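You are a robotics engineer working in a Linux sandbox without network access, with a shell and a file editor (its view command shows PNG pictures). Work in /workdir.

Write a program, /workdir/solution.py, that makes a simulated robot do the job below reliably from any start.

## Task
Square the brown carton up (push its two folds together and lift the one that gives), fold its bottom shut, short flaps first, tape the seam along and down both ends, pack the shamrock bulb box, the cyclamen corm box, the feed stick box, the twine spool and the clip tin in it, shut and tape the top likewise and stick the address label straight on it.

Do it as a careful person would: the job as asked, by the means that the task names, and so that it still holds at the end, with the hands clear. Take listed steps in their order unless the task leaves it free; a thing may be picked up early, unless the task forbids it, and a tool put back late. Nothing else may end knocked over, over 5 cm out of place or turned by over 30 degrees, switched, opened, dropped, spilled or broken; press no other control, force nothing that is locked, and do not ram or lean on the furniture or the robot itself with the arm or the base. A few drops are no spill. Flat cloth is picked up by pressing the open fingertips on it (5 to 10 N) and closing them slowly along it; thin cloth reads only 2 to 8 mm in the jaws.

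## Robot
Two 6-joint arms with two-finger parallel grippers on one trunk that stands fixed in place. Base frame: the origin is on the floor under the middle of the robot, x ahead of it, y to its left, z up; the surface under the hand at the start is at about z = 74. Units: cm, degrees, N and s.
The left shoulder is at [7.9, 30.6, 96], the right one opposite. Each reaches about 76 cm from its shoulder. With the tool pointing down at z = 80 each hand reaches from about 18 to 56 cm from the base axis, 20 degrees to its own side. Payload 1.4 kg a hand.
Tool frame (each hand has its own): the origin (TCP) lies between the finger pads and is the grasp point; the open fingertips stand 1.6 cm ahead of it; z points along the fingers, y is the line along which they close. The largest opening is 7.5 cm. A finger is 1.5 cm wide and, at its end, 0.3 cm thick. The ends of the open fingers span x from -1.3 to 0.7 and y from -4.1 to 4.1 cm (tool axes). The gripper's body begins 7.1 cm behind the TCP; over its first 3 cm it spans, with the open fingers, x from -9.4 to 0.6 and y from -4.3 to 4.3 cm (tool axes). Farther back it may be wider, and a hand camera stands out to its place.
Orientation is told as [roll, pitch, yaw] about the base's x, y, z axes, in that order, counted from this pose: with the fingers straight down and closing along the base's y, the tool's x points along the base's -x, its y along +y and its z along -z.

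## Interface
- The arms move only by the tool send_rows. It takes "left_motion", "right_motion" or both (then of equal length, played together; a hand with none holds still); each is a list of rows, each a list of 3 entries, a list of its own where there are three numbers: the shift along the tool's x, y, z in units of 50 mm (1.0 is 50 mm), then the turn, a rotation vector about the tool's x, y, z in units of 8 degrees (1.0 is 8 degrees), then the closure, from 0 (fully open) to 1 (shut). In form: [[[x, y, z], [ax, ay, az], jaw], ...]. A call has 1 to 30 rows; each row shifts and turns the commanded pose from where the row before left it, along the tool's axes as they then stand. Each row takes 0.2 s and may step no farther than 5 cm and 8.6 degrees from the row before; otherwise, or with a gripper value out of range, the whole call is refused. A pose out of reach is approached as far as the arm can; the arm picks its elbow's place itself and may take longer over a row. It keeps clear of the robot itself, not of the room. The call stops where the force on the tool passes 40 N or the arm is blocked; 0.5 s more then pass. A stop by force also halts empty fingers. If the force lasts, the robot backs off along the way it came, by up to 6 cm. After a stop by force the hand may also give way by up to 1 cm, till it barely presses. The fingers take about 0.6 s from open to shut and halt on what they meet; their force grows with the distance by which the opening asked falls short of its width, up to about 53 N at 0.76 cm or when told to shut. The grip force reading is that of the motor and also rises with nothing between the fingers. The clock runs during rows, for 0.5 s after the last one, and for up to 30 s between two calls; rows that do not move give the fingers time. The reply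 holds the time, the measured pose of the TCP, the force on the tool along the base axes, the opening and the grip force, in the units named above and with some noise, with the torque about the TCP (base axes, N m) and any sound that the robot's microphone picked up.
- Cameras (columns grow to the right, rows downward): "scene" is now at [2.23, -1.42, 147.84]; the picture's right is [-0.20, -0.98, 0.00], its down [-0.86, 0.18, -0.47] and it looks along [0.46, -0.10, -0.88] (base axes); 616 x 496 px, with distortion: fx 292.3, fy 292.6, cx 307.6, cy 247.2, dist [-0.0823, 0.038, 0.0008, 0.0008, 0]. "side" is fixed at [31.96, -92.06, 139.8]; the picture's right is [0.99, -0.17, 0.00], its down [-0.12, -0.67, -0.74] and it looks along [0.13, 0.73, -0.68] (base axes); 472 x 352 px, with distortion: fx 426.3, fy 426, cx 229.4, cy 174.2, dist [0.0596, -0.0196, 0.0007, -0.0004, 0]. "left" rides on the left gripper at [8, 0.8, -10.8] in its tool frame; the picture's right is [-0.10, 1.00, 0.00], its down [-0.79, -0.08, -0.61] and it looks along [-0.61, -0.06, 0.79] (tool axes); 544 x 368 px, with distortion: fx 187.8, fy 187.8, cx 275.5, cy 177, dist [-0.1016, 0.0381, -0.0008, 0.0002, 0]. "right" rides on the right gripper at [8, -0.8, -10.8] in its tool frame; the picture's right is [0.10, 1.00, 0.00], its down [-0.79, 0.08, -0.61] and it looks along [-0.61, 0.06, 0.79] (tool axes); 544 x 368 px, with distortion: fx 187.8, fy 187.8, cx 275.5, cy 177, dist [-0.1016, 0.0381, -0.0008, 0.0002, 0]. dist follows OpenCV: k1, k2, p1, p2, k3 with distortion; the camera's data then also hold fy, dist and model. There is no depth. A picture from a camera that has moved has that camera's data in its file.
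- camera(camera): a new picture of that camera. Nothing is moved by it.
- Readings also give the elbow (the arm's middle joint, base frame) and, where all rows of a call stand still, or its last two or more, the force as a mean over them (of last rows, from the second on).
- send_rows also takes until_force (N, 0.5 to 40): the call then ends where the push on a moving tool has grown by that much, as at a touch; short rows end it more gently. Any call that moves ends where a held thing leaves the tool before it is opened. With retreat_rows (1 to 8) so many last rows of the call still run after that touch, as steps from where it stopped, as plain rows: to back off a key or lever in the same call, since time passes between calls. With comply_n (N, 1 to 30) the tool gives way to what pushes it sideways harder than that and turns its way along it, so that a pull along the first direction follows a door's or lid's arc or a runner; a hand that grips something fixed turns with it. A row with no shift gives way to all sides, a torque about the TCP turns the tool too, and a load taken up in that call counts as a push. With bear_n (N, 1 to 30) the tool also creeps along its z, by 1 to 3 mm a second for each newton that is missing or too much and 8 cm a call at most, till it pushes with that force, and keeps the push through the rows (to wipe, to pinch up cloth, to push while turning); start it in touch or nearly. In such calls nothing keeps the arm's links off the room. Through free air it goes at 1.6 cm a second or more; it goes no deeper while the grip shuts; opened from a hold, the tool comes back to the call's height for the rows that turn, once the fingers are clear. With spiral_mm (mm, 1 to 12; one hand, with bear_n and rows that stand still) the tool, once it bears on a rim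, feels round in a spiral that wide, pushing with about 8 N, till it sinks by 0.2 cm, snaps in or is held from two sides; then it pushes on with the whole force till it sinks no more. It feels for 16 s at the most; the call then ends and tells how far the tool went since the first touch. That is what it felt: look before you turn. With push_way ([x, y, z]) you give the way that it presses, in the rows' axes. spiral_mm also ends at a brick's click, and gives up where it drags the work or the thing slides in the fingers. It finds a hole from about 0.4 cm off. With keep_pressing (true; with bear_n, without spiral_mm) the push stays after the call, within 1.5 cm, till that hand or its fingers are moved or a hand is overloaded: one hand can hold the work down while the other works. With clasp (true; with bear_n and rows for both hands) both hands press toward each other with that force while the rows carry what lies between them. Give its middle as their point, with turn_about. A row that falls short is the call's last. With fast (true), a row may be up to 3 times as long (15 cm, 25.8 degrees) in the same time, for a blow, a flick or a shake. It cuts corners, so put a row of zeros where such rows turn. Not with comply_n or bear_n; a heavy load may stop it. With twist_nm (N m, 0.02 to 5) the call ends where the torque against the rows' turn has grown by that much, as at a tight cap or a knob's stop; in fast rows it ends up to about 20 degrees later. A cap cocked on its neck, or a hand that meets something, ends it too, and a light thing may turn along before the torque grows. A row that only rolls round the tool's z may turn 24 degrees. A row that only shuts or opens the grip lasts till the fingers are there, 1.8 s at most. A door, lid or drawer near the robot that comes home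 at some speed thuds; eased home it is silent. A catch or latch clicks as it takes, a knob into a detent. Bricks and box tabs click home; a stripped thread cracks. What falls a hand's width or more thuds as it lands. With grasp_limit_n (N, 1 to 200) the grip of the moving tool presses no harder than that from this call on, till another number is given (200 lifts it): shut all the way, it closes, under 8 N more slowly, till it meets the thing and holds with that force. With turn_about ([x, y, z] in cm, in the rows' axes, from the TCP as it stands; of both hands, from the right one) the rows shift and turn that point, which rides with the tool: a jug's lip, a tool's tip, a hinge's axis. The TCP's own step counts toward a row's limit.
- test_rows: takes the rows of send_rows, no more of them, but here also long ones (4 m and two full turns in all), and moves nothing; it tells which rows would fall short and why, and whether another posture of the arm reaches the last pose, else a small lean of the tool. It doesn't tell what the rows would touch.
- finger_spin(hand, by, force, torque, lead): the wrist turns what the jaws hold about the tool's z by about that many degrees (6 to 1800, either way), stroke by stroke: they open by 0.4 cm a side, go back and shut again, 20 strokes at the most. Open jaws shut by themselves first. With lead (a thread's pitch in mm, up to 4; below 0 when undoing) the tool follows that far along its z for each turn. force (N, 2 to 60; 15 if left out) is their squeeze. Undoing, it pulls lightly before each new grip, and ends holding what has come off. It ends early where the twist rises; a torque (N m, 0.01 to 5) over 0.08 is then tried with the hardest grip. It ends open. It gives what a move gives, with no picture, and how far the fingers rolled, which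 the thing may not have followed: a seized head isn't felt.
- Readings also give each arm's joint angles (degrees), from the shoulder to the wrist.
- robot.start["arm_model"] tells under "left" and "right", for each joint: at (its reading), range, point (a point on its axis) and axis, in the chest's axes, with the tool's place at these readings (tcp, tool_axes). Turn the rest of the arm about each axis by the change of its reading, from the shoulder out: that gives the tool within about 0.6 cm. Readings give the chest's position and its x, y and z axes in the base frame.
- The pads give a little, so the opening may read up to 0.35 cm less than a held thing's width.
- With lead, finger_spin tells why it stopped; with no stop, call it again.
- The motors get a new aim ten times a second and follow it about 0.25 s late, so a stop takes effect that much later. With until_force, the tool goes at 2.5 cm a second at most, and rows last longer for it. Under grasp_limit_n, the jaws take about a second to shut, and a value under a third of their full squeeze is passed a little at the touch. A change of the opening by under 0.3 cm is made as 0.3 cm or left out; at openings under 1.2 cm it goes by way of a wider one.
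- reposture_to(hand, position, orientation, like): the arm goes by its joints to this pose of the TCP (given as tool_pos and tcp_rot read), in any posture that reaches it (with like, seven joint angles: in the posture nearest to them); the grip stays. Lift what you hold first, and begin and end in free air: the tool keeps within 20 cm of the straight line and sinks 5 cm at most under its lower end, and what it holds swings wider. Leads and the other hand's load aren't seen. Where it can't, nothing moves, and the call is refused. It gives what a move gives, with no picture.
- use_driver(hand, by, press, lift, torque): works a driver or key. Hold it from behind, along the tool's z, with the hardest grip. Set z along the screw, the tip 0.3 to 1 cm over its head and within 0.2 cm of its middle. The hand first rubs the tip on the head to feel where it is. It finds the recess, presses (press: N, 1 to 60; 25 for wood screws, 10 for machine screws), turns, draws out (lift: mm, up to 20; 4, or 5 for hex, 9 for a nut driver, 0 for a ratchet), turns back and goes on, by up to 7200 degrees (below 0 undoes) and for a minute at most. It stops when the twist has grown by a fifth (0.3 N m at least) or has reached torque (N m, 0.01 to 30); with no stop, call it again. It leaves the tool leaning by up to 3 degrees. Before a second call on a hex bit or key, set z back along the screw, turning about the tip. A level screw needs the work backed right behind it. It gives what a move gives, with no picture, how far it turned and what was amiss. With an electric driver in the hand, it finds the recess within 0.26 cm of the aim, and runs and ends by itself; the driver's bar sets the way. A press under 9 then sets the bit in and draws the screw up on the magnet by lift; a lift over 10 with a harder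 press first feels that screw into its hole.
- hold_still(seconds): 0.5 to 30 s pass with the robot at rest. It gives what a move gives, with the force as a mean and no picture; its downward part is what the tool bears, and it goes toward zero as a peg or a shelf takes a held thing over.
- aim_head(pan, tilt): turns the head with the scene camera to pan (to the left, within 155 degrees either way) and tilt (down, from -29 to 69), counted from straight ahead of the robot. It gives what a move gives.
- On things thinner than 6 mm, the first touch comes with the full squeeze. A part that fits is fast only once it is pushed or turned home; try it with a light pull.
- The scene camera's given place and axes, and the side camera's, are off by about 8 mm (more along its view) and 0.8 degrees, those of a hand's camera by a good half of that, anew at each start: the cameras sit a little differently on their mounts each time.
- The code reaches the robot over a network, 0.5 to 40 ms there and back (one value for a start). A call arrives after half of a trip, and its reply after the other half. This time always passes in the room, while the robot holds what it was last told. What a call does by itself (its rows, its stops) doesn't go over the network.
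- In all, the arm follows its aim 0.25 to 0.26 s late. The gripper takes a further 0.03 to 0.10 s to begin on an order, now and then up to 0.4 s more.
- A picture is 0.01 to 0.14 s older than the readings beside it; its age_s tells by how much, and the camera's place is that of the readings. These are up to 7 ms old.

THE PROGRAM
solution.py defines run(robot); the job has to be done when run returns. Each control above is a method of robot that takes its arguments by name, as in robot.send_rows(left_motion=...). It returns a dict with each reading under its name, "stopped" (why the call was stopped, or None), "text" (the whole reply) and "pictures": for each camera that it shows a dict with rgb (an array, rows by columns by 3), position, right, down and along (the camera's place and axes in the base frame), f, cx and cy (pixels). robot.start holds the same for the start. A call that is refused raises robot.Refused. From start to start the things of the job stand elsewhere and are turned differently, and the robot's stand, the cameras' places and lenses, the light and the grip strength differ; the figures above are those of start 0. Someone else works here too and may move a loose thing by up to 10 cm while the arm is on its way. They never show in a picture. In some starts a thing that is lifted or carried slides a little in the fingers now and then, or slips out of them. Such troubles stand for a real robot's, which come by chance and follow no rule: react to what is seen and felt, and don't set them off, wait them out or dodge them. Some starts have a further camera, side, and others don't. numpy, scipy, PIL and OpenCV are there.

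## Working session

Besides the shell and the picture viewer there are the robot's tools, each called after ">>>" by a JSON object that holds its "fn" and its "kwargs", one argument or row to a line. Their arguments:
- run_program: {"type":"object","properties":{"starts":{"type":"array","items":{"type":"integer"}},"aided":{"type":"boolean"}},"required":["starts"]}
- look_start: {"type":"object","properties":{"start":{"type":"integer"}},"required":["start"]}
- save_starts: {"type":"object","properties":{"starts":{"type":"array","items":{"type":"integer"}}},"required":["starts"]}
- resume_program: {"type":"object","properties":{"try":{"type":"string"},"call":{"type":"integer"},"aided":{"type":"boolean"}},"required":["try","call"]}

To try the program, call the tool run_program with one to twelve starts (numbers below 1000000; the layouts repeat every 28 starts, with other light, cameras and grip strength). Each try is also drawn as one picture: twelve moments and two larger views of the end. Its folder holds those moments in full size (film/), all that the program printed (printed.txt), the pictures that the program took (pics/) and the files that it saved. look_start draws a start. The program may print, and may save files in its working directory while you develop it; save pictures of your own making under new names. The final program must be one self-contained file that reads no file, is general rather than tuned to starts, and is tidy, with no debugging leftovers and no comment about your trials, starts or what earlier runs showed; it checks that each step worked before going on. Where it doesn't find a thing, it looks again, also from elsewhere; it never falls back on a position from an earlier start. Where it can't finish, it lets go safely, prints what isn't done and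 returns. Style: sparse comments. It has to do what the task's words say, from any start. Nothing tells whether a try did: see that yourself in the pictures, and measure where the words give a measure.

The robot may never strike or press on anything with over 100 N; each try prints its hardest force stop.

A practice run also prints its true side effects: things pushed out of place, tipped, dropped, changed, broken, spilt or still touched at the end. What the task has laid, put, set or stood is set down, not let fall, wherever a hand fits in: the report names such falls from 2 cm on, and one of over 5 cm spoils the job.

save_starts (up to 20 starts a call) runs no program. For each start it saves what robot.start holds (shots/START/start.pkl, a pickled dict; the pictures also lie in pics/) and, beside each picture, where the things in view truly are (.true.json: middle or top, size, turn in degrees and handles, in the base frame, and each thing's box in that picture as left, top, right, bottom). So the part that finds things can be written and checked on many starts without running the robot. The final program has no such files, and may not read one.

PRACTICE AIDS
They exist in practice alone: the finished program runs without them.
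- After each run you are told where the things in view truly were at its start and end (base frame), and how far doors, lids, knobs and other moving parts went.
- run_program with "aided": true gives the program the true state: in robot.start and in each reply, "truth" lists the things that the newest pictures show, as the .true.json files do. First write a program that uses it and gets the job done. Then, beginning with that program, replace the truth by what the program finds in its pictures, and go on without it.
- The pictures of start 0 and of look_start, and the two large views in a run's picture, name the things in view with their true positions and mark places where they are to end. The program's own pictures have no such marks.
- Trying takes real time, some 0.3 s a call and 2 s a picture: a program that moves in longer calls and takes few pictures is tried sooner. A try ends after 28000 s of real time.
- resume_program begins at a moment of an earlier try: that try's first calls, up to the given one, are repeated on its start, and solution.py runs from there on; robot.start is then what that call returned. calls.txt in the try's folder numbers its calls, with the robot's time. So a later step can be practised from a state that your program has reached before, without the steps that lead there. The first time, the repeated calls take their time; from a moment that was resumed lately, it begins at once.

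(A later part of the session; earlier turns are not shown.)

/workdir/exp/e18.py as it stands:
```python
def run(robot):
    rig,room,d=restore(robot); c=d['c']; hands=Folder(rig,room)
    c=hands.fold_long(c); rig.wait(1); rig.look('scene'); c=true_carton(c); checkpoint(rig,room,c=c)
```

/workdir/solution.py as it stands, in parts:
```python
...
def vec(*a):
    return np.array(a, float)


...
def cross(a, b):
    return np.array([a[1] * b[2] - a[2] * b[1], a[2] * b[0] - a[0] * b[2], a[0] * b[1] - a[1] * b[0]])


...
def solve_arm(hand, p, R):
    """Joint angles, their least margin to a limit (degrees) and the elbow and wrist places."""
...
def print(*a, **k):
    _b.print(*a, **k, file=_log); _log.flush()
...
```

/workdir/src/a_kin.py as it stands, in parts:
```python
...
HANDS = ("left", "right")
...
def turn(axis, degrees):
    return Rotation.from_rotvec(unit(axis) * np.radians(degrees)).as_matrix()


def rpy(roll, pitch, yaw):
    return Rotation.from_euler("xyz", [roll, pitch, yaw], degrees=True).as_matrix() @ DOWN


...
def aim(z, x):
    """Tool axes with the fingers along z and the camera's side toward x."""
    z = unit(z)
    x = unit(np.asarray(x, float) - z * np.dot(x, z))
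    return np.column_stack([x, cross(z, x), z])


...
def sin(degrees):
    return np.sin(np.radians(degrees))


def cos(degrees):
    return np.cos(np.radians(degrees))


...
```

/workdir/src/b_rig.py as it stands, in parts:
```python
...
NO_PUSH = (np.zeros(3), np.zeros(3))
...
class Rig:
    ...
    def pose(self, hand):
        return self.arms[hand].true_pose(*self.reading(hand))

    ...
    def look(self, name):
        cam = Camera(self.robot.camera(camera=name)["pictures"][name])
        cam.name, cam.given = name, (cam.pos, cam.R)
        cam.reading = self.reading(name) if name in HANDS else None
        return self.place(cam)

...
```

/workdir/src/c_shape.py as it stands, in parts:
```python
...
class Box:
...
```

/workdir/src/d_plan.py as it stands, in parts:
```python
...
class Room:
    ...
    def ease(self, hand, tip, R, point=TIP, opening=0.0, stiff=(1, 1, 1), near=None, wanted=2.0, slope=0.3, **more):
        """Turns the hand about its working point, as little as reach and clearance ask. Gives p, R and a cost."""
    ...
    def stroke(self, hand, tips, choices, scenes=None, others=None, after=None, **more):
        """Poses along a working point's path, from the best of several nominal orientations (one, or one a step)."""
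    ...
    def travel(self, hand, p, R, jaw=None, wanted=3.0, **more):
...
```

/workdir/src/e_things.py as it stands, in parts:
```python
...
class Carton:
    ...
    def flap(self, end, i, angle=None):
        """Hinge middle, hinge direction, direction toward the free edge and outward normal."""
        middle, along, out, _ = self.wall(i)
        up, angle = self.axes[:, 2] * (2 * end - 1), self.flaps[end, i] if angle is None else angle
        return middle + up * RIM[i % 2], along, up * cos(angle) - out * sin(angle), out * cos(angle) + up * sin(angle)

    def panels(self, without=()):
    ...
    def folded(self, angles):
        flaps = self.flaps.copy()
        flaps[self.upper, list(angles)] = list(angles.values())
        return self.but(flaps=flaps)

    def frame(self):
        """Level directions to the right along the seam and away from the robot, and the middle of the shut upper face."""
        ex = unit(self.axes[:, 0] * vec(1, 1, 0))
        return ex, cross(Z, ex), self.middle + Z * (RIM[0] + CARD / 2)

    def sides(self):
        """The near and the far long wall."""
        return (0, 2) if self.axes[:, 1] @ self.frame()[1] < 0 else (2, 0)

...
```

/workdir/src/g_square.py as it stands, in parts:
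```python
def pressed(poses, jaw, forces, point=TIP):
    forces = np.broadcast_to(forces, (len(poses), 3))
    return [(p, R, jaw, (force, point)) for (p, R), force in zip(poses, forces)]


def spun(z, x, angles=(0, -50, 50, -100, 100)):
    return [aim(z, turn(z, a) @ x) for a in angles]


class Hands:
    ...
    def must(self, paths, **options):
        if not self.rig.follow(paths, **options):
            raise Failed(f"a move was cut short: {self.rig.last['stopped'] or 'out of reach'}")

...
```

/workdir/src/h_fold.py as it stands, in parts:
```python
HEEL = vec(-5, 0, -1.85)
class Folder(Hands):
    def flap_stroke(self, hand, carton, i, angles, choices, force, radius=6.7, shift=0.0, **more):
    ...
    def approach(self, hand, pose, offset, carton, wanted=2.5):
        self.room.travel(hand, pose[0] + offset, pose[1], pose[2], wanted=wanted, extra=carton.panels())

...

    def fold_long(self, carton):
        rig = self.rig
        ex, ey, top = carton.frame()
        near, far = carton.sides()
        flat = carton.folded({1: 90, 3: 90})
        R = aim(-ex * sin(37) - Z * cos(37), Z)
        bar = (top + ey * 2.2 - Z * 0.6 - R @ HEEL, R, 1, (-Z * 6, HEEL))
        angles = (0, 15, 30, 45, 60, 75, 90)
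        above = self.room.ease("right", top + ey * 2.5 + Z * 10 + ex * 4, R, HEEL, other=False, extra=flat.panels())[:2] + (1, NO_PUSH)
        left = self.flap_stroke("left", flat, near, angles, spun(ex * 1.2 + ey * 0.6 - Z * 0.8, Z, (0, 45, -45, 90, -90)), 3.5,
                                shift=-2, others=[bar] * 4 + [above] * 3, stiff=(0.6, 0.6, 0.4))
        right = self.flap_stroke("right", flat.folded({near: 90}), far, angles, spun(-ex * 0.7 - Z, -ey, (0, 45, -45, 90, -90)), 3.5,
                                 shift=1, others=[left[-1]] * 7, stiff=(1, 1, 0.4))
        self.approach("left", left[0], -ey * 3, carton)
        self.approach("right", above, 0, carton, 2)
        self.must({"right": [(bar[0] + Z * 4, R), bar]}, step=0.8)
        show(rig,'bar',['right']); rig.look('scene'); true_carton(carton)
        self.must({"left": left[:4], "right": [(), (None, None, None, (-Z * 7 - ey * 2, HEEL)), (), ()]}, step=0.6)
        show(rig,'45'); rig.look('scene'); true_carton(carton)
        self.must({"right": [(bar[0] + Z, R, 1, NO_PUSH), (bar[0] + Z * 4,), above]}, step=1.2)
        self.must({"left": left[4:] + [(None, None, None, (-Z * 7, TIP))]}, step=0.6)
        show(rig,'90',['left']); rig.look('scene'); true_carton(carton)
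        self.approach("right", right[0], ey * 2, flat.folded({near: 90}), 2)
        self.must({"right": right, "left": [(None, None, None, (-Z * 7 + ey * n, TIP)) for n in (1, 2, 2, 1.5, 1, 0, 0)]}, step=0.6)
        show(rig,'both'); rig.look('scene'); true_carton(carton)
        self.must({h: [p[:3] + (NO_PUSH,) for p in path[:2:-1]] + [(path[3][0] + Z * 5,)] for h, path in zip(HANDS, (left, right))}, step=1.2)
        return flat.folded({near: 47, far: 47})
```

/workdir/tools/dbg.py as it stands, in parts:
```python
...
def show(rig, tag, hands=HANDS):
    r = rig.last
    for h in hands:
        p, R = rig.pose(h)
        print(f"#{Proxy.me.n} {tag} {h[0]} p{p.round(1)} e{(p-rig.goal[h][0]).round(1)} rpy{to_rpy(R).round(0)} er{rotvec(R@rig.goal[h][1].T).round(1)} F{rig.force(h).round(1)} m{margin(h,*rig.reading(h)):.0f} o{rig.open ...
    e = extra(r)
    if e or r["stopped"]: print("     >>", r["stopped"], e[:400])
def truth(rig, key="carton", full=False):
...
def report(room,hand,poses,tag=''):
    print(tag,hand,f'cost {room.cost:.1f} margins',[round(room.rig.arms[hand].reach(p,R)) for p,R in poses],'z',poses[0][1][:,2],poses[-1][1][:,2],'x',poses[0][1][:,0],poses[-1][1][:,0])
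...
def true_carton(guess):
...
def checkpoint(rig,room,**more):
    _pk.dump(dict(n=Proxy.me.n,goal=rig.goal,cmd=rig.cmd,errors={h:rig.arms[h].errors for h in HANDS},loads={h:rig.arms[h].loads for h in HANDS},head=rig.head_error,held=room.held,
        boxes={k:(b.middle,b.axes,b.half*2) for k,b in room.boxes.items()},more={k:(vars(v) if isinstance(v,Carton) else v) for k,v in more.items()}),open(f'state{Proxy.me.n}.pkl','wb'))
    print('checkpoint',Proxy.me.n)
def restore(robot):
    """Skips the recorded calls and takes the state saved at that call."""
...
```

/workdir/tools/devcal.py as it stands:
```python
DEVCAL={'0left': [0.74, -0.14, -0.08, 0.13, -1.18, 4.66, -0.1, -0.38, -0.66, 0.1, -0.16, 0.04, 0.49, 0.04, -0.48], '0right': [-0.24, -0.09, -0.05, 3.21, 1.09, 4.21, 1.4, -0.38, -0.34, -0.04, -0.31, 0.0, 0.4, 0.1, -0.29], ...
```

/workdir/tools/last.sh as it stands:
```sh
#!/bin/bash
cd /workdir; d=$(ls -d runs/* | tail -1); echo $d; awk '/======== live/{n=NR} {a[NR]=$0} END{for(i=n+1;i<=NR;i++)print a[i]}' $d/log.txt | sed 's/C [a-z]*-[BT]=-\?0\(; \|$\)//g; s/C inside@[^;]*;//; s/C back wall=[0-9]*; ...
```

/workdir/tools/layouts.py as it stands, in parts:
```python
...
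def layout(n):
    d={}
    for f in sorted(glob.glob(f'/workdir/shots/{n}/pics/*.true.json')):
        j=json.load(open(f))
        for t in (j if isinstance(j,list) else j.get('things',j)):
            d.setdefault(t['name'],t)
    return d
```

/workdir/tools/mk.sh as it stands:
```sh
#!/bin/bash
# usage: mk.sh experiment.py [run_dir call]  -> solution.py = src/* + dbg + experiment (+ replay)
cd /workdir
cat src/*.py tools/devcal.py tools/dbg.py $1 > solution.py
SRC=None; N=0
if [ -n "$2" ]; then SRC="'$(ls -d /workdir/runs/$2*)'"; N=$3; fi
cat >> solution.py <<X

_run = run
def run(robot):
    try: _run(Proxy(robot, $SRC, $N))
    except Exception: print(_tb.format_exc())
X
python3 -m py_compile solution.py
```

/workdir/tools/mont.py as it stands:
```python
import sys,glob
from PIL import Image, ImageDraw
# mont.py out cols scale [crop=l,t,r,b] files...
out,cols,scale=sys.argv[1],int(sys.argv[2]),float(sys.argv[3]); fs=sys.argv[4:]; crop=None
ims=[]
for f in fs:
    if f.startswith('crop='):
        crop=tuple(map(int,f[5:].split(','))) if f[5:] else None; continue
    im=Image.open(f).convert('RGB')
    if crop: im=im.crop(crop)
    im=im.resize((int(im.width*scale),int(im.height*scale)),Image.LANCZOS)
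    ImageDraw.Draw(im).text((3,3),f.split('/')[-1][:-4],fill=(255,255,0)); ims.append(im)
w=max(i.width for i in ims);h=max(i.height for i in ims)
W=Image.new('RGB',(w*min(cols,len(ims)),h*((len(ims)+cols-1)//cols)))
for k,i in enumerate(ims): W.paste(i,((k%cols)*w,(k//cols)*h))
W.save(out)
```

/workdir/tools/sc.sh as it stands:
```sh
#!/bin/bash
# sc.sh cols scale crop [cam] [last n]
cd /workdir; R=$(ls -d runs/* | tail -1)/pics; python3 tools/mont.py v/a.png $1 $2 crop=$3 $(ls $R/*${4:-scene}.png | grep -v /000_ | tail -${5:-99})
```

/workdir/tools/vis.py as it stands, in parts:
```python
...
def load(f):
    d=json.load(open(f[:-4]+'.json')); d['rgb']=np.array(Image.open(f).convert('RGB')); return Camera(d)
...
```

>>> {"fn": "resume_program", "kwargs": {
  "try": "037_start4",
  "call": 38,
  "aided": true
}}

```text
start 4: the program ran to its end; ended at 126 s after 10 calls; force stops 0; side effects: none; picture: runs/038_start4/film.png
truly, at the start (base frame, cm): brown carton middle [49.5, -6.5, 74.2], turned -90.0 degrees; shamrock bulb box middle [50.2, 33.1, 76.0], turned 86.0 degrees; brown carton inside top [45.0, -6.5, 82.8], turned -90.0 degrees; cyclamen corm box middle [58.4, 27.0, 76.0], turned 121.0 degrees; feed stick box middle [41.2, 25.3, 75.2], turned 130.0 degrees; twine spool middle [69.4, 27.5, 75.9], turned 145.0 degrees; clip tin middle [39.6, 13.8, 75.5], turned -174.0 degrees; address label middle [59.0, 14.0, 81.5], turned -90.0 degrees; brown carton front bottom flap middle [40.1, -6.5, 74.2], turned to 0.0 degrees (shut 90.0, open 0.0); brown carton left bottom flap middle [40.5, -3.0, 74.9], turned to 0.0 degrees (shut 90.0, open 0.0); brown carton back bottom flap middle [40.1, -23.5, 75.2], turned to 0.0 degrees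 (shut 90.0, open 0.0); brown carton left wall middle [49.5, -3.0, 74.9], turned to 2.0 degrees (shut 90.0, open 0.0); brown carton right bottom flap middle [40.5, -27.0, 74.5], turned to -0.0 degrees (shut 90.0, open 0.0); brown carton back wall middle [49.5, -23.5, 75.2], turned to 178.0 degrees (shut 90.0, open 0.0); spider plantlet middle [49.9, 73.3, 79.8], turned 90.0 degrees; brown carton right wall middle [49.5, -27.0, 74.5], turned to 2.0 degrees (shut 90.0, open 0.0)
truly, at the end (base frame, cm): brown carton middle [41.6, -10.4, 87.6], turned -96.0 degrees; shamrock bulb box middle [50.2, 33.1, 76.0], turned 86.0 degrees; brown carton inside top [50.2, -11.2, 92.1], turned -96.0 degrees; cyclamen corm box middle [58.4, 27.0, 76.0], turned 121.0 degrees; feed stick box middle [41.2, 25.3, 75.2], turned 130.0 degrees; twine spool middle [69.4, 27.5, 75.9], turned 145.0 degrees; clip tin middle [39.6, 13.8, 75.5], turned -174.0 degrees; address label middle [59.0, 14.0, 81.5], turned -90.0 degrees; brown carton front bottom flap middle [41.7, -10.4, 97.0], turned to 1.4 degrees (shut 90.0, open 0.0); brown carton front top flap middle [41.6, -10.4, 78.3], turned to 0.3 degrees (shut 90.0, open 0.0); brown carton right bottom flap middle [49.5, -19.7, 93.9], turned to 68.9 degrees (shut 90.0, open 0.0); brown carton left bottom flap middle [50.9, -3.4, 93.9], turned to 68.2 degrees (shut 90.0, open 0.0); brown carton back bottom flap middle [58.7, -12.6, 97.0], turned to 1.3 degrees (shut 90.0, open 0.0); brown carton left wall middle [51.4, 0.6, 87.6], turned to 88.1 degrees (shut 90.0, open 0.0); brown carton left top flap middle [51.4, 0.6, 78.7], turned to 0.0 degrees (shut 90.0, open 0.0); brown carton right wall middle [49.0, -23.7, 87.6], turned to 88.1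 degrees (shut 90.0, open 0.0)
truly, parts that move: brown carton front bottom flap turns from 90 (shut) to 0 (open) degrees: 0 at the start, -1.5 to 4.6 on the way, 1.4 at the end; brown carton left bottom flap turns from 90 (shut) to 0 (open) degrees: 0 at the start, 0 to 130.6 on the way, 68.2 at the end; brown carton back bottom flap turns from 90 (shut) to 0 (open) degrees: 0 at the start, -1.5 to 2 on the way, 1.3 at the end; brown carton left wall turns from 90 (shut) to 0 (open) degrees: 2 at the start, 2 to 89.7 on the way, 88.1 at the end; brown carton right bottom flap turns from 90 (shut) to 0 (open) degrees: -0 at the start, -0 to 131.2 on the way, 68.9 at the end; brown carton back wall turns from 90 (shut) to 0 (open) degrees: 178 at the start, 90.3 to 178 on the way, 91.9 at the end; brown carton right wall turns from 90 (shut) to 0 (open) degrees: 2 at the start, 2 to 89.7 on the way, 88.1 at the end; brown carton right top flap turns from 90 (shut) to 0 (open) degrees: -0 at the start, -0 to -0 on the way, -0 at the end
```

```bash
cd /workdir && tools/last.sh | cut -c1-200; tools/sc.sh 3 1 180,100,500,370
```

```text
runs/038_start4
flap0 left cost 0.0 margins [34, 33, 32, 31, 30, 30, 32] z [ 0.54 -0.67 -0.51] [ 0.47 -0.58 -0.66] x [0.78 0.62 0.  ] [ 0.77  0.64 -0.02]
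flap2 right cost 0.3 margins [15, 15, 15, 15, 15, 15, 15] z [ 0.25  0.46 -0.85] [-0.03  0.54 -0.84] x [-0.84  0.54  0.04] [-0.87  0.41  0.29]
#42 bar r p[45.2 -8.4 93.4] e[ 0.  -0.2 -0.4] rpy[ -0.  36. -78.] er[-1.1 -0.   0. ] F[2.1 0.5 3.6] m22 o0.0
     carton [ 44.1 -13.7  87.6] moved[0.1 0.  0. ] turned[ 0. -0.  0.] shear 88 flaps [[-2, 94, -1, 98], [0, 0, 2, 0]] (9 parts, res 0.1)
#44 45 l p[ 37.3 -10.6  96.3] e[-1.3  0.6 -2.3] rpy[  54.   -1. -142.] er[ 3.3  3.6 -0.7] F[-3.6  0.5  1.2] m32 o0.0
#44 45 r p[45.4 -8.4 93.2] e[ 0.2 -0.2 -0.6] rpy[  0.  36. -78.] er[-1.3 -0.4  0. ] F[0.5 1.1 2.2] m23 o0.0
     carton [ 47.1 -12.1  87.6] moved[3.  1.6 0. ] turned[ -0.   0. -12.] shear 90 flaps [[5, 96, 2, 98], [0, 0, 5, 0]] (11 parts, res 0.1)
#47 90 l p[38.5 -8.3 88.8] e[-2.4  2.6 -5.4] rpy[  37.   -2. -140.] er[ 8.3  8.  -0.2] F[ 1.2 -1.8  1.8] m33 o0.0
     carton [ 50.2 -11.5  87.6] moved[6.1 2.2 0. ] turned[ -0.   0. -18.] shear 88 flaps [[1, 69, 1, 68], [0, 0, 0, 0]] (11 parts, res 0.1)
Traceback (most recent call last):
  File "solution.py", line 864, in run
    try: _run(Proxy(robot, '/workdir/runs/037_start4', 38))
         ~~~~^^^^^^^^^^^^^^^^^^^^^^^^^^^^^^^^^^^^^^^^^^^^^^
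  File "solution.py", line 860, in run
    c=hands.fold_long(c); rig.wait(1); rig.look('scene'); c=true_carton(c); checkpoint(rig,room,c=c)
  File "solution.py", line 717, in fold_long
    self.approach("right", right[0], ey * 2, flat.folded({near: 90}), 2)
    ~~~~~~~~~~~~~^^^^^^^^^^^^^^^^^^^^^^^^^^^^^^^^^^^^^^^^^^^^^^^^^^^^^^^
  File "solution.py", line 681, in approach
    self.room.travel(hand, pose[0] + offset, pose[1], pose[2], wanted=wanted, extra=carton.panels())
    ~~~~~~~~~~~~~~~~^^^^^^^^^^^^^^^^^^^^^^^^^^^^^^^^^^^^^^^^^^^^^^^^^^^^^^^^^^^^^^^^^^^^^^^^^^^^^^^^
  File "solution.py", line 473, in travel
    raise Failed(f"the {hand} arm does not reach {np.round(p)}")
<run_path>.Failed: the right arm does not reach [ 55. -13. 101.]
```

```bash
cd /workdir && python3 - <<'E'
s=open('/workdir/src/h_fold.py').read()
s=s[:s.index("    def fold_long")]+'''    def pinch_poses(self, carton, i, angles, **more):
        """The left hand on the left edge of a long flap, rolling with it."""
        ex = carton.frame()[0]
        flaps = [carton.flap(carton.upper, i, a) for a in angles]
        tips = [hinge + way * 7 - ex * 10.8 for hinge, _, way, _ in flaps]
        choices = [[aim(ex * cos(dip) - way * sin(dip), way) for _, _, way, _ in flaps] for dip in (10, 25, 0)]
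        scenes = [carton.panels(without=[(carton.upper, i)])] * len(angles)
        poses = self.room.stroke("left", tips, choices, scenes, point=np.zeros(3), opening=0.4, stiff=(40, 4, 40), **more)
        report(self.room,'left',poses,f'pinch{i}')
        return pressed(poses, 1, -Z * 2)

    def take_flap(self, carton, pose):
        p, R = pose[:2]
        self.approach("left", (p, R, 0.4), -R[:, 2] * 6, carton, 2)
        self.must({"left": [(p,)]}, step=1)
        self.must({"left": [(p, R, 1)]})
        show(self.rig,'pinch',['left'])

    def leave_flap(self, path):
        p, R = path[3][:2]
        self.must({"left": [q[:3] + (NO_PUSH,) for q in path[:2:-1]]}, step=1, spin=5)
        self.must({"left": [(p, R, 0.6)]})
        self.must({"left": [(p - R[:, 2] * 6,)]}, step=1)

    def fold_long(self, carton):
        rig = self.rig
        ex, ey, top = carton.frame()
        near, far = carton.sides()
        flat = carton.folded({1: 90, 3: 90})
        R = aim(-ex * sin(37) - Z * cos(37), Z)
        bar = (top + ey * 2.2 - Z * 0.8 - R @ HEEL, R, 1, (-Z * 4, HEEL))
        above = self.room.ease("right", top + ey * 2.5 + Z * 10 + ex * 4, R, HEEL, other=False, extra=flat.panels())[:2] + (1, NO_PUSH)
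        angles = (0, 14, 28, 42, 55, 66, 76)
        path = self.pinch_poses(flat, near, angles, other=False)
        self.take_flap(carton, path[0])
        self.approach("right", above, 0, carton, 2)
        self.must({"right": [(bar[0] + Z * 4, R), bar]}, step=0.8)
        self.must({"left": path[:4]}, step=0.7, spin=4)
        show(rig,'45'); rig.look('scene'); true_carton(carton)
        self.must({"right": [(bar[0] + Z, R, 1, NO_PUSH), (bar[0] + Z * 4,), above, (above[0] + ex * 8 - ey * 4,)]}, step=1.2)
        self.must({"left": path[4:]}, step=0.7, spin=4)
        show(rig,'76',['left']); rig.look('scene'); true_carton(carton)
        self.leave_flap(path)
        rig.look('scene'); carton=true_carton(carton)
        path = self.pinch_poses(carton, far, angles)
        self.take_flap(carton, path[0])
        self.must({"left": path}, step=0.7, spin=4)
        show(rig,'76',['left']); rig.look('scene'); true_carton(carton)
        self.leave_flap(path)
        return carton.folded({near: 41, far: 41})
'''
open('/workdir/src/h_fold.py','w').write(s)
E
tools/mk.sh exp/e18.py 037 38
```

```text
(no output)
```

>>> {"fn": "resume_program", "kwargs": {
  "try": "037_start4",
  "call": 38,
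  "aided": true
}}

```text
start 4: the program ran to its end; ended at 99 s after 0 calls; force stops 0; side effects: none; picture: runs/039_start4/film.png
truly, at the start (base frame, cm): brown carton middle [49.5, -6.5, 74.2], turned -90.0 degrees; shamrock bulb box middle [50.2, 33.1, 76.0], turned 86.0 degrees; brown carton inside top [45.0, -6.5, 82.8], turned -90.0 degrees; cyclamen corm box middle [58.4, 27.0, 76.0], turned 121.0 degrees; feed stick box middle [41.2, 25.3, 75.2], turned 130.0 degrees; twine spool middle [69.4, 27.5, 75.9], turned 145.0 degrees; clip tin middle [39.6, 13.8, 75.5], turned -174.0 degrees; address label middle [59.0, 14.0, 81.5], turned -90.0 degrees; brown carton front bottom flap middle [40.1, -6.5, 74.2], turned to 0.0 degrees (shut 90.0, open 0.0); brown carton left bottom flap middle [40.5, -3.0, 74.9], turned to 0.0 degrees (shut 90.0, open 0.0); brown carton back bottom flap middle [40.1, -23.5, 75.2], turned to 0.0 degrees (shut 90.0, open 0.0); brown carton left wall middle [49.5, -3.0, 74.9], turned to 2.0 degrees (shut 90.0, open 0.0); brown carton right bottom flap middle [40.5, -27.0, 74.5], turned to -0.0 degrees (shut 90.0, open 0.0); brown carton back wall middle [49.5, -23.5, 75.2], turned to 178.0 degrees (shut 90.0, open 0.0); spider plantlet middle [49.9, 73.3, 79.8], turned 90.0 degrees; brown carton right wall middle [49.5, -27.0, 74.5], turned to 2.0 degrees (shut 90.0, open 0.0)
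truly, at the end (base frame, cm): brown carton middle [35.5, -15.2, 87.6], turned -78.0 degrees; shamrock bulb box middle [50.2, 33.1, 76.0], turned 86.0 degrees; brown carton inside top [44.0, -13.4, 92.1], turned -78.0 degrees; cyclamen corm box middle [58.4, 27.0, 76.0], turned 121.0 degrees; feed stick box middle [41.2, 25.3, 75.2], turned 130.0 degrees; twine spool middle [69.4, 27.5, 75.9], turned 145.0 degrees; clip tin middle [39.6, 13.8, 75.5], turned -174.0 degrees; address label middle [59.0, 14.0, 81.5], turned -90.0 degrees; brown carton left bottom flap middle [42.2, -5.7, 93.9], turned to 68.2 degrees (shut 90.0, open 0.0); brown carton right bottom flap middle [45.9, -21.7, 93.9], turned to 68.9 degrees (shut 90.0, open 0.0); brown carton left wall middle [41.6, -1.8, 87.6], turned to 87.7 degrees (shut 90.0, open 0.0); brown carton right wall middle [46.6, -25.6, 87.6], turned to 87.7 degrees (shut 90.0, open 0.0); brown carton front bottom flap middle [35.4, -15.2, 97.0], turned to -1.5 degrees (shut 90.0, open 0.0); brown carton back bottom flap middle [52.7, -12.2, 97.0], turned to -1.5 degrees (shut 90.0, open 0.0); brown carton back wall middle [52.6, -12.2, 87.6], turned to 92.3 degrees (shut 90.0, open 0.0); brown carton left top flap middle [41.6, -1.8, 78.7], turned to 0.0 degrees (shut 90.0, open 0.0)
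truly, parts that move: brown carton front bottom flap turns from 90 (shut) to 0 (open) degrees: 0 at the start, -1.5 to 0 on the way, -1.5 at the end; brown carton left bottom flap turns from 90 (shut) to 0 (open) degrees: 0 at the start, 0 to 68.2 on the way, 68.2 at the end; brown carton back bottom flap turns from 90 (shut) to 0 (open) degrees: 0 at the start, -1.5 to 0 on the way, -1.5 at the end; brown carton left wall turns from 90 (shut) to 0 (open) degrees: 2 at the start, 2 to 87.7 on the way, 87.7 at the end; brown carton right bottom flap turns from 90 (shut) to 0 (open) degrees: -0 at the start, -0 to 68.9 on the way, 68.9 at the end; brown carton back wall turns from 90 (shut) to 0 (open) degrees: 178 at the start, 92.3 to 178 on the way, 92.3 at the end; brown carton right wall turns from 90 (shut) to 0 (open) degrees: 2 at the start, 2 to 87.7 on the way, 87.7 at the end; brown carton left top flap turns from 90 (shut) to 0 (open) degrees: 0 at the start, 0 to 0 on the way, 0 at the end
```

```bash
cd /workdir && tools/last.sh | cut -c1-200; tools/sc.sh 3 1 180,100,500,370
```

```text
runs/039_start4
pinch0 left cost 259.7 margins [-24, -20, -16, -13, -10, -7, -9] z [ 0.07 -0.54 -0.84] [-0.53 -0.83 -0.18] x [ 0.09 -0.83  0.54] [ 0.81 -0.56  0.2 ]
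Traceback (most recent call last):
  File "solution.py", line 887, in run
    try: _run(Proxy(robot, '/workdir/runs/037_start4', 38))
         ~~~~^^^^^^^^^^^^^^^^^^^^^^^^^^^^^^^^^^^^^^^^^^^^^^
  File "solution.py", line 883, in run
    c=hands.fold_long(c); rig.wait(1); rig.look('scene'); c=true_carton(c); checkpoint(rig,room,c=c)
  File "solution.py", line 729, in fold_long
    self.take_flap(carton, path[0])
    ~~~~~~~~~~~~~~^^^^^^^^^^^^^^^^^
  File "solution.py", line 708, in take_flap
    self.approach("left", (p, R, 0.4), -R[:, 2] * 6, carton, 2)
    ~~~~~~~~~~~~~^^^^^^^^^^^^^^^^^^^^^^^^^^^^^^^^^^^^^^^^^^^^^^
  File "solution.py", line 681, in approach
    self.room.travel(hand, pose[0] + offset, pose[1], pose[2], wanted=wanted, extra=carton.panels())
    ~~~~~~~~~~~~~~~~^^^^^^^^^^^^^^^^^^^^^^^^^^^^^^^^^^^^^^^^^^^^^^^^^^^^^^^^^^^^^^^^^^^^^^^^^^^^^^^^
  File "solution.py", line 473, in travel
    raise Failed(f"the {hand} arm does not reach {np.round(p)}")
<run_path>.Failed: the left arm does not reach [ 33.  -1. 105.]
```

```bash
cd /workdir && cat > tools/dry.py <<'E'
"""Runs solution.py with an ideal fake robot (no physics) to catch planning errors."""
import sys,os,runpy,pickle,numpy as np,time
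os.makedirs('/tmp/dry',exist_ok=True); os.chdir('/tmp/dry')
G=runpy.run_path('/workdir/solution.py'); g=G['run'].__globals__; g['DRY']=True
class Fake:
    Refused=RuntimeError
    def __init__(s,start): s.start=start; s.pose=None
    def state(s):
        rig=g['Rig'].me
        r=dict(rig.last); r.update(stopped=None,text='',pictures=s.start['pictures']); return r
    def send_rows(s,**k):
        r=s.state(); rig=g['Rig'].me
        for h in g['HANDS']:
            if h+'_motion' in k:
                p,R=s.at.get(h) or rig.cmd[h]; p=p.copy(); low=99
                for d,w,j in k[h+'_motion']:
                    p=p+R@np.array(d)*5; R=R@g['from_rotvec'](np.array(w)*8); low=min(low,g['margin'](h,p,R))
                if low<4: g['print'](f'!! {h} margin {low:.0f} at',p.round(1),g['solve_arm'](h,p,R)[0].round())
                s.at[h]=(p,R); r[h+'_tool_pos']=p; r[h+'_tcp_rot']=g['to_rpy'](R); r[h+'_opening']=max(7.5*(1-j),s.hold.get(h,0))
        return r
    at={}; hold={}
    def camera(s,camera): return dict(pictures=s.start['pictures'],truth=[],text='')
    def hold_still(s,seconds): return s.state()
    def aim_head(s,pan,tilt): return s.state()
old=g['Rig'].__init__
def init(self,robot): old(self,robot); g['Rig'].me=self
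g['Rig'].__init__=init
g['show']=lambda *a,**k:None; g['true_carton']=lambda c:c
n=sys.argv[1] if len(sys.argv)>1 else '4'
start=pickle.load(open(f'/workdir/shots/{n}/start.pkl','rb'))
sys.path.insert(0,'/workdir/tools'); from layouts import layout
start['truth']=list(layout(n).values())
t=time.time(); G['run'](Fake(start)); print(''.join(l[:200].rstrip()+'\n' for l in open('log.txt') if not l.startswith('    ') ),f'{time.time()-t:.0f}s')
E
cat > /tmp/q.py <<'E'
import runpy,numpy as np
G=runpy.run_path('/workdir/solution.py'); globals().update(G); import builtins; print=builtins.print
ex=vec(cos(-78),sin(-78),0); ey=cross(Z,ex)
for top in (92.7,84.3):
  for side in (-1,1):
    for dip in (0,15,30,45,60):
        out=[]
        for a in (0,38,76):
            way=Z*cos(a)-side*ey*sin(a); p=vec(44,-13.7,top)+ey*side*8.5+way*7-ex*10.8
            q,m=solve_arm('left',p,aim(ex*cos(dip)-way*sin(dip),way))[:2]; out.append(f'{q.round().astype(int)} {m:.0f}')
        print(top,side,dip,*out)
E
cd /tmp && python3 q.py; cd /workdir; python3 tools/dry.py
```

```text
92.7 -1 0 [-38  29 146 -85 -40 180] -62 [-36  31 143 -85 -42 142] -24 [-34  36 141 -87 -44 104] 1
92.7 -1 15 [ -37   11  144  -46  -39 -167] -49 [-31  19 137 -46 -54 158] -40 [-29  33 135 -70 -64 111] 7
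92.7 -1 30 [ -38    3  134  -10  -34 -157] -39 [ -29   17  121    2  -59 -177] -59 [-25  31 119 -18 -80 144] -26
92.7 -1 45 [ -40    3  120   19  -26 -151] -33 [ -28   24   98   45  -55 -154] -36 [ -24   56   68   97  -77 -129] -11
92.7 -1 60 [ -43    8  104   43  -17 -149] -31 [ -29   36   73   77  -47 -139] -21 [ -24   85   14  143  -64 -109] -55
92.7 1 0 [-20  44 112 -65 -58 180] -62 [ -22   43  115  -68  -56 -142] -24 [ -22   45  117  -72  -56 -104] 14
92.7 1 15 [ -20   33  108  -24  -55 -157] -39 [ -23   30  121  -44  -44 -129] -11 [ -25   37  128  -70  -38 -101] 17
92.7 1 30 [ -20   29   96   11  -47 -142] -24 [ -26   20  122  -25  -29 -124] -6 [ -30   30  136  -69  -18 -100] 18
92.7 1 45 [ -22   31   81   38  -36 -134] -16 [ -31   15  118   -8  -13 -123] -5 [ -37   26  139  -65    3 -101] 17
92.7 1 60 [ -25   38   61   62  -23 -131] -13 [ -36   13  111    9    4 -126] -8 [ -45   23  138  -58   26 -103] 15
84.3 -1 0 [ -38   52  141 -104  -40  180] -62 [ -36   54  138 -102  -42  142] -24 [ -34   58  135 -103  -44  104] -15
84.3 -1 15 [ -37   33  146  -69  -39 -167] -49 [-31  39 138 -66 -54 158] -40 [-29  53 131 -86 -64 111] 2
84.3 -1 30 [ -38   18  141  -32  -34 -157] -39 [ -29   30  126  -16  -59 -177] -59 [-25  46 119 -34 -80 144] -26
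84.3 -1 45 [ -40   12  131   -1  -26 -151] -33 [ -28   32  106   28  -55 -154] -36 [ -24   66   69   85  -77 -129] -11
84.3 -1 60 [ -43   14  117   24  -17 -149] -31 [ -29   41   85   60  -47 -139] -21 [ -24   94   14  134  -64 -109] -46
84.3 1 0 [-20  59 108 -77 -58 180] -62 [ -22   59  111  -81  -56 -142] -24 [ -22   61  112  -84  -56 -104] 4
84.3 1 15 [ -20   45  110  -39  -55 -157] -39 [ -23   46  121  -60  -44 -129] -11 [ -25   55  124  -85  -38 -101] 3
84.3 1 30 [ -20   38  103   -4  -47 -142] -24 [ -26   35  126  -43  -29 -124] -6 [ -30   50  132  -86  -18 -100] 2
84.3 1 45 [ -22   37   92   22  -36 -134] -16 [ -31   27  125  -27  -13 -123] -5 [ -37   46  137  -84    3 -101] 4
84.3 1 60 [ -25   40   77   44  -23 -131] -13 [ -36   23  120  -10    4 -126] -8 [ -45   43  137  -77   26 -103] 11
======== live from 38
pinch0 left cost 259.7 margins [-24, -20, -16, -13, -10, -7, -9] z [ 0.07 -0.54 -0.84] [-0.53 -0.83 -0.18] x [ 0.09 -0.83  0.54] [ 0.81 -0.56  0.2 ]
Traceback (most recent call last):
  File "/workdir/solution.py", line 887, in run
  File "/workdir/solution.py", line 883, in run
  File "/workdir/solution.py", line 729, in fold_long
  File "/workdir/solution.py", line 708, in take_flap
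  File "/workdir/solution.py", line 681, in approach
  File "/workdir/solution.py", line 473, in travel
<run_path>.Failed: the left arm does not reach [ 33.  -1. 105.]

 0s
```

```bash
cd /workdir && sed -i 's/aim(ex \* cos(dip) - way \* sin(dip), way)/aim(ex * cos(dip) - way * sin(dip), -way)/' src/h_fold.py && sed -i 's/sin(dip),way)/sin(dip),-way)/; s/(0,15,30,45,60)/(0,10,20,30)/' /tmp/q.py && tools/mk.sh exp/e18.py 037 38 && (cd /tmp; python3 q.py); python3 tools/dry.py
```

```text
92.7 -1 0 [-38   7 142 -60 -40   0] 28 [-29  21 132 -63 -49 -38] 25 [-25  37 125 -73 -53 -76] 15
92.7 -1 10 [-39   2 135 -34 -38   8] 40 [-29  18 123 -38 -55 -27] 33 [-24  38 117 -60 -64 -71] 24
92.7 -1 20 [-41   1 126 -12 -35  15] 49 [-29  19 111  -9 -58 -13] 30 [-24  40 108 -41 -73 -61] 15
92.7 -1 30 [-43   3 115   7 -30  20] 58 [-29  24  95  20 -59   3] 29 [-24  43  90   3 -80 -32] 8
92.7 1 0 [-20  30 109 -49 -58   0] 30 [-26  24 126 -60 -52  38] 28 [-30  33 136 -78 -48  76] 10
92.7 1 10 [-22  27 101 -20 -55  15] 33 [-29  18 125 -42 -42  46] 46 [-35  29 139 -75 -33  78] 13
92.7 1 20 [-23  27  91   5 -50  26] 38 [-32  14 122 -27 -32  50] 53 [-40  26 140 -71 -19  78] 17
92.7 1 30 [-25  30  77  26 -44  33] 44 [-36  12 117 -14 -20  51] 58 [-45  24 139 -67  -4  78] 21
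84.3 -1 0 [-38  28 146 -84 -40   0] 4 [-29  38 133 -82 -49 -38] 6 [-25  55 122 -87 -53 -76] 1
84.3 -1 10 [-39  18 143 -57 -38   8] 31 [-29  32 128 -56 -55 -27] 32 [-24  54 115 -74 -64 -71] 14
84.3 -1 20 [-41  12 136 -33 -35  15] 39 [-29  30 118 -27 -58 -13] 30 [-24  54 107 -54 -73 -61] 15
84.3 -1 30 [-43  11 127 -13 -30  20] 48 [-29  31 105   3 -59   3] 29 [-24  54  92 -10 -80 -32] 8
84.3 1 0 [-20  43 112 -65 -58   0] 23 [-26  41 127 -78 -52  38] 10 [-30  53 132 -95 -48  76] -7
84.3 1 10 [-22  36 108 -37 -55  15] 33 [-29  33 129 -61 -42  46] 27 [-35  50 136 -92 -33  78] -4
84.3 1 20 [-23  34 100 -12 -50  26] 38 [-32  27 128 -47 -32  50] 41 [-40  47 137 -90 -19  78] -2
84.3 1 30 [-25  35  90   9 -44  33] 44 [-36  23 125 -34 -20  51] 50 [-45  45 137 -86  -4  78] 2
======== live from 38
pinch0 left cost 0.3 margins [39, 39, 33, 28, 24, 22, 20] z [ 0.2  -0.96 -0.17] [ 0.04 -1.   -0.04] x [-0.04  0.17 -0.98] [-0.97 -0.03 -0.24]
pinch2 left cost 0.4 margins [29, 34, 39, 43, 32, 21, 13] z [ 0.2  -0.96 -0.17] [ 0.35 -0.93 -0.04] x [-0.04  0.17 -0.98] [ 0.9   0.35 -0.24]
checkpoint 63
 2s
```

>>> {"fn": "resume_program", "kwargs": {
  "try": "037_start4",
  "call": 38,
  "aided": true
}}

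```text
start 4: the program ran to its end; ended at 151 s after 25 calls; force stops 0; side effects: none; picture: runs/040_start4/film.png
truly, at the start (base frame, cm): brown carton middle [49.5, -6.5, 74.2], turned -90.0 degrees; shamrock bulb box middle [50.2, 33.1, 76.0], turned 86.0 degrees; brown carton inside top [45.0, -6.5, 82.8], turned -90.0 degrees; cyclamen corm box middle [58.4, 27.0, 76.0], turned 121.0 degrees; feed stick box middle [41.2, 25.3, 75.2], turned 130.0 degrees; twine spool middle [69.4, 27.5, 75.9], turned 145.0 degrees; clip tin middle [39.6, 13.8, 75.5], turned -174.0 degrees; address label middle [59.0, 14.0, 81.5], turned -90.0 degrees; brown carton front bottom flap middle [40.1, -6.5, 74.2], turned to 0.0 degrees (shut 90.0, open 0.0); brown carton left bottom flap middle [40.5, -3.0, 74.9], turned to 0.0 degrees (shut 90.0, open 0.0); brown carton back bottom flap middle [40.1, -23.5, 75.2], turned to 0.0 degrees (shut 90.0, open 0.0); brown carton left wall middle [49.5, -3.0, 74.9], turned to 2.0 degrees (shut 90.0, open 0.0); brown carton right bottom flap middle [40.5, -27.0, 74.5], turned to -0.0 degrees (shut 90.0, open 0.0); brown carton back wall middle [49.5, -23.5, 75.2], turned to 178.0 degrees (shut 90.0, open 0.0); spider plantlet middle [49.9, 73.3, 79.8], turned 90.0 degrees; brown carton right wall middle [49.5, -27.0, 74.5], turned to 2.0 degrees (shut 90.0, open 0.0)
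truly, at the end (base frame, cm): brown carton middle [35.4, -15.7, 87.6], turned -79.0 degrees; shamrock bulb box middle [50.2, 33.1, 76.0], turned 86.0 degrees; brown carton inside top [43.9, -14.1, 92.1], turned -79.0 degrees; cyclamen corm box middle [58.4, 27.0, 76.0], turned 121.0 degrees; feed stick box middle [41.2, 25.3, 75.2], turned 130.0 degrees; twine spool middle [69.4, 27.5, 75.9], turned 145.0 degrees; clip tin middle [39.6, 13.8, 75.5], turned -174.0 degrees; address label middle [59.0, 14.0, 81.5], turned -90.0 degrees; brown carton left bottom flap middle [42.4, -6.4, 92.6], turned to 85.7 degrees (shut 90.0, open 0.0); brown carton right bottom flap middle [45.4, -21.9, 92.6], turned to 86.6 degrees (shut 90.0, open 0.0); brown carton front bottom flap middle [37.4, -15.3, 96.5], turned to 28.9 degrees (shut 90.0, open 0.0); brown carton back bottom flap middle [49.9, -13.0, 96.2], turned to 36.2 degrees (shut 90.0, open 0.0); brown carton left wall middle [41.6, -2.2, 87.6], turned to 89.5 degrees (shut 90.0, open 0.0); brown carton right wall middle [46.2, -26.1, 87.6], turned to 89.5 degrees (shut 90.0, open 0.0); brown carton back wall middle [52.4, -12.6, 87.6], turned to 90.5 degrees (shut 90.0, open 0.0); brown carton left top flap middle [41.6, -2.2, 78.7], turned to 0.0 degrees (shut 90.0, open 0.0)
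truly, parts that move: brown carton front bottom flap turns from 90 (shut) to 0 (open) degrees: 0 at the start, -1.5 to 74.1 on the way, 28.9 at the end; brown carton left bottom flap turns from 90 (shut) to 0 (open) degrees: 0 at the start, 0 to 97.3 on the way, 85.7 at the end; brown carton back bottom flap turns from 90 (shut) to 0 (open) degrees: 0 at the start, -1.5 to 74.3 on the way, 36.2 at the end; brown carton left wall turns from 90 (shut) to 0 (open) degrees: 2 at the start, 2 to 90.2 on the way, 89.5 at the end; brown carton right bottom flap turns from 90 (shut) to 0 (open) degrees: -0 at the start, -0 to 93.6 on the way, 86.6 at the end; brown carton back wall turns from 90 (shut) to 0 (open) degrees: 178 at the start, 89.8 to 178 on the way, 90.5 at the end; brown carton right wall turns from 90 (shut) to 0 (open) degrees: 2 at the start, 2 to 90.2 on the way, 89.5 at the end; brown carton left top flap turns from 90 (shut) to 0 (open) degrees: 0 at the start, 0 to 0 on the way, 0 at the end
```

```bash
cd /workdir && tools/last.sh | cut -c1-200; tools/sc.sh 3 1 180,100,500,370
```

```text
runs/040_start4
pinch0 left cost 0.3 margins [39, 39, 33, 28, 24, 22, 20] z [ 0.2  -0.96 -0.17] [ 0.04 -1.   -0.04] x [-0.04  0.17 -0.98] [-0.97 -0.03 -0.24]
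#41 pinch l p[33.2 -4.5 99.7] e[-0.1  0.1  0. ] rpy[  1. -80. -79.] er[ 0.1 -0.  -0. ] F[-0.2  1.  -0.1] m39 o0.26
#45 45 l p[37.8 -3.7 97.9] e[-0. -0.  0.] rpy[-78. -49.  -3.] er[ 0.3 -1.8 -0.2] F[-3.4  1.3  1.2] m28 o0.26
#45 45 r p[45.2 -8.3 93.5] e[ 0.  -0.1 -0.1] rpy[  0.  37. -78.] er[-0.4 -0.2  0. ] F[0.7 0.4 3.5] m23 o0.0
     carton [ 44.2 -13.8  87.6] moved[ 0.1 -0.1  0. ] turned[-0.  0. -0.] shear 88 flaps [[40, 94, -1, 97], [0, 0, 1, 0]] (11 parts, res 0.1)
#48 76 l p[39.9 -3.3 94.5] e[-0.  -0.1  0.1] rpy[-88. -16.   2.] er[-0.1 -1.7  0.3] F[-1.  -1.6  2.4] m21 o0.26
     carton [ 44.2 -13.8  87.6] moved[ 0.1 -0.1  0. ] turned[-0.  0.  0.] shear 88 flaps [[74, 88, -1, 89], [0, 0, 0, 0]] (9 parts, res 0.1)
     carton [ 44.1 -13.6  87.6] moved[-0.   0.1  0. ] turned[-0.  0. -1.] shear 88 flaps [[36, 84, -1, 88], [0, 0, 0, 0]] (11 parts, res 0.1)
pinch2 left cost 0.5 margins [28, 33, 38, 42, 29, 20, 13] z [ 0.19 -0.97 -0.17] [ 0.32 -0.95 -0.04] x [-0.04  0.17 -0.98] [ 0.92  0.32 -0.24]
#56 pinch l p[50.5 -1.5 99.9] e[-0.   0.1  0.1] rpy[  0. -80. -79.] er[-0.4 -0.2 -0.2] F[-1.2  0.8  0.5] m28 o0.26
#57 76 l p[43.9 -2.9 94.5] e[ 0.  -0.   0.1] rpy[  88.  -15. -161.] er[-0.5  1.1 -0.1] F[ 0.9 -0.1  4.6] m13 o0.26
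     carton [ 43.8 -14.   87.7] moved[-0.2 -0.4  0.1] turned[-0. -0. -2.] shear 90 flaps [[29, 89, 74, 89], [0, 0, 1, 0]] (11 parts, res 0.1)
     carton [ 43.9 -14.2  87.6] moved[-0.2 -0.5  0. ] turned[ 0. -0. -0.] shear 90 flaps [[29, 87, 36, 86], [0, 0, 1, 0]] (11 parts, res 0.1)
checkpoint 63
```

View /workdir/v/a.png

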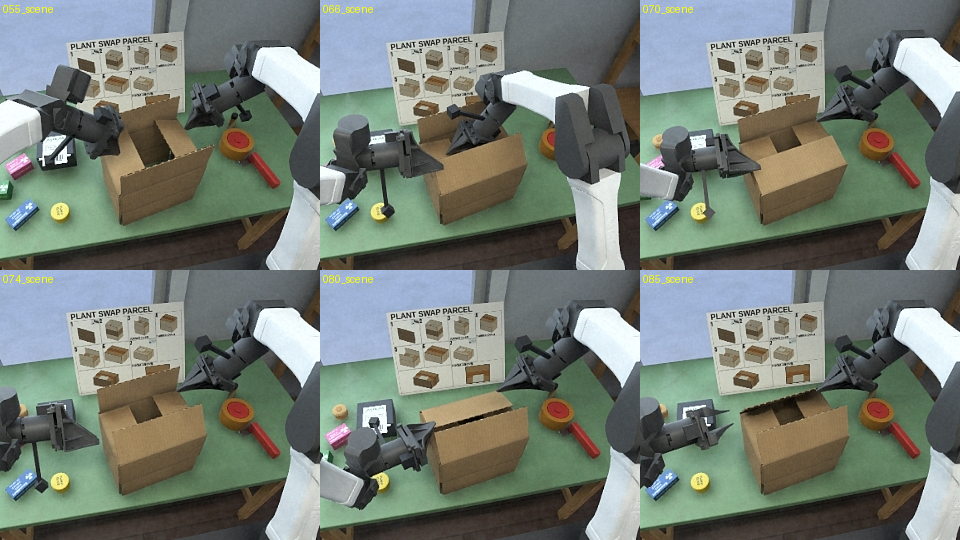

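```bash
cd /workdir
cat >> src/h_fold.py <<'E'

    def press_long(self, carton):
        """Creases both long flaps flat with a fingertip each."""
        ex, ey, _ = carton.frame()
        near, far = carton.sides()
        angles = (22, 38, 52, 66, 80, 93)
        shut = carton.folded({near: 60, far: 60})
        right = self.flap_stroke("right", shut, far, angles, spun(-ex * 0.7 - Z, -ey), 4, 6.3, 1, stiff=(0.6, 0.6, 0.4), other=False)
        left = self.flap_stroke("left", shut, near, angles, spun(ex * 1.2 + ey * 0.4 - Z, -Z), 4, 6.3, -1, stiff=(0.6, 0.6, 0.4), others=right)
        paths = {"left": left, "right": right}
        for hand, out in zip(HANDS, (-ey, ey)):
            self.approach(hand, paths[hand][0], out + Z, carton, 2)
        self.must({h: [p[0][:3]] + p[1:] for h, p in paths.items()}, step=0.6)
        show(self.rig,'flat'); self.rig.look('scene'); true_carton(carton)
        self.must({h: [q[:3] + (NO_PUSH,) for q in p[:0:-1]] + [(p[1][0] + Z * 2,)] for h, p in paths.items()}, step=1.2)
        return carton.folded({near: 47, far: 47})
E
cat > src/i_tape.py <<'E'


ROLLER, ROLLER_RADIUS, GUN_WEIGHT = vec(14.15, -5.05, 0), 1.2, 4.2
GUN_POINTS = np.array([(3.9 + 5.25 * cos(a), 1 + 5.25 * sin(a), z) for z in (-2.9, 2.9) for a in range(0, 360, 30)]
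                      + [p for z in (-2.9, 2.9) for p in ((15.3, -5, z), (14.15, -6.2, z), (13.2, -2.4, z), (-15.3, -1.65, z / 2))])
CARRY_GRIP = (vec(-6.4, -1.65, 0.1), rpy(0, -45, 0))
WORK_GRIP = (vec(-6.4, -1.65, -0.3), turn(Y, -15) @ rpy(0, 0, 180))


def gripping(gun, grip):
    return gun[0] + gun[1] @ grip[0], gun[1] @ grip[1]


def gun_at(roller, way, tilt):
    """The gun upright on its roller, rolling along a level way; a negative tilt leans the handle ahead."""
    axes = aim(cross(Z, way), way * sin(tilt) - Z * cos(tilt))
    return roller - axes @ ROLLER, axes


class Taper(Folder):
    def take_gun(self, gun, grip):
        rig, room = self.rig, self.room
        p, R = gripping(gun, grip)
        room.boxes["gun"] = Box(gun[0] + gun[1] @ vec(6, 0, 0), gun[1], (19, 12.5, 5.8))
        room.travel("right", p + Z * 8 - R[:, 2] * 2, R, 0.25, extra=self.carton.panels())
        self.must({"right": [(p,)]}, step=1.5)
        self.must({"right": [(p, R, 1)]})
        del room.boxes["gun"]
        room.held["right"] = (GUN_POINTS - grip[0]) @ grip[1]
        rig.arms["right"].loads["gun"] = (-Z * GUN_WEIGHT, (vec(1, -0.5, 0) - grip[0]) @ grip[1])
        self.must({"right": [(p + Z * 5,)]}, step=1)

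    def lay_gun(self, gun, grip):
        rig, room = self.rig, self.room
        p, R = gripping(gun, grip)
        room.travel("right", p + Z * 4, R, extra=self.carton.panels())
        self.must({"right": [(p,)]}, step=1)
        del rig.arms["right"].loads["gun"]
        self.must({"right": [(p,), ()]})
        self.must({"right": [(p, R, 0.25)]})
        self.must({"right": [(p + Z * 8,)]}, step=2)
        room.held["right"] = np.zeros((0, 3))
        room.boxes["gun"] = Box(gun[0] + gun[1] @ vec(6, 0, 0), gun[1], (19, 12.5, 5.8))

    def hold_seam(self, carton, s, force):
        ex, ey, top = carton.frame()
        near, far = carton.sides()
        angles = (40, 55, 70, 90)
        tips = [top + ex * s + Z * (4.75 / np.tan(np.radians(a)) + 0.2) for a in angles]
        scenes = [carton.folded({near: a, far: a}).panels() for a in angles]
        choices = [aim(ex * sin(a) - Z * cos(a), -Z) for a in (40, 25)] + [aim(ex * sin(45) - Z * cos(45), Z)]
        poses = self.room.stroke("left", tips, choices, scenes, opening=7.5, stiff=(20, 0.5, 20), other=False)
        report(self.room,'left',poses,'hold')
        path = pressed(poses, 0, np.outer((0, 3, 6, force), -Z))
        self.approach("left", path[0], Z * 3, carton, 2)
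        self.must({"left": path + [()]}, step=0.6)
        return path
E
cat > exp/e19.py <<'E'
def run(robot):
    rig,room,d=restore(robot); c=d['c']; H=Taper(rig,room)
    c=H.press_long(c); rig.look('scene'); H.carton=c=true_carton(c)
    room.travel('left',vec(30,10,103),rpy(0,-50,-50),extra=c.panels())
    H.take_gun((vec(50.4,-49.1,76.9),turn(Z,10)),CARRY_GRIP)
    G=turn(Z,-112); gun=(vec(43,-44,76.9)-G@CARRY_GRIP[0]*vec(1,1,0),G)
    H.lay_gun(gun,CARRY_GRIP); H.take_gun(gun,WORK_GRIP)
    ex,ey,top=c.frame()
    room.travel('right',*gripping(gun_at(top+ex*17-Z*5.5,-ex,12),WORK_GRIP),extra=c.panels())
    rig.look('scene'); c=true_carton(c); truth(rig,'gun',True); checkpoint(rig,room,c=c)
    H.hold_seam(c,-8,12); show(rig,'hold'); rig.look('scene'); c=true_carton(c); checkpoint(rig,room,c=c)
E
tools/mk.sh exp/e19.py 040 63; python3 tools/dry.py
```

```text
======== live from 63
flap2 right cost 0.1 margins [15, 28, 24, 22, 18, 16] z [ 0.18  0.56 -0.81] [-0.    0.58 -0.82] x [-0.98  0.04 -0.19] [-1.   -0.08 -0.05]
flap0 left cost 0.0 margins [65, 64, 63, 63, 62, 62] z [ 0.38 -0.68 -0.62] [ 0.37 -0.67 -0.64] x [ 0.47  0.72 -0.5 ] [ 0.46  0.73 -0.5 ]
checkpoint 86
hold left cost 0.0 margins [38, 43, 47, 51] z [ 0.12 -0.63 -0.77] [ 0.12 -0.63 -0.77] x [-0.14  0.75 -0.64] [-0.14  0.75 -0.64]
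checkpoint 89
 4s
```

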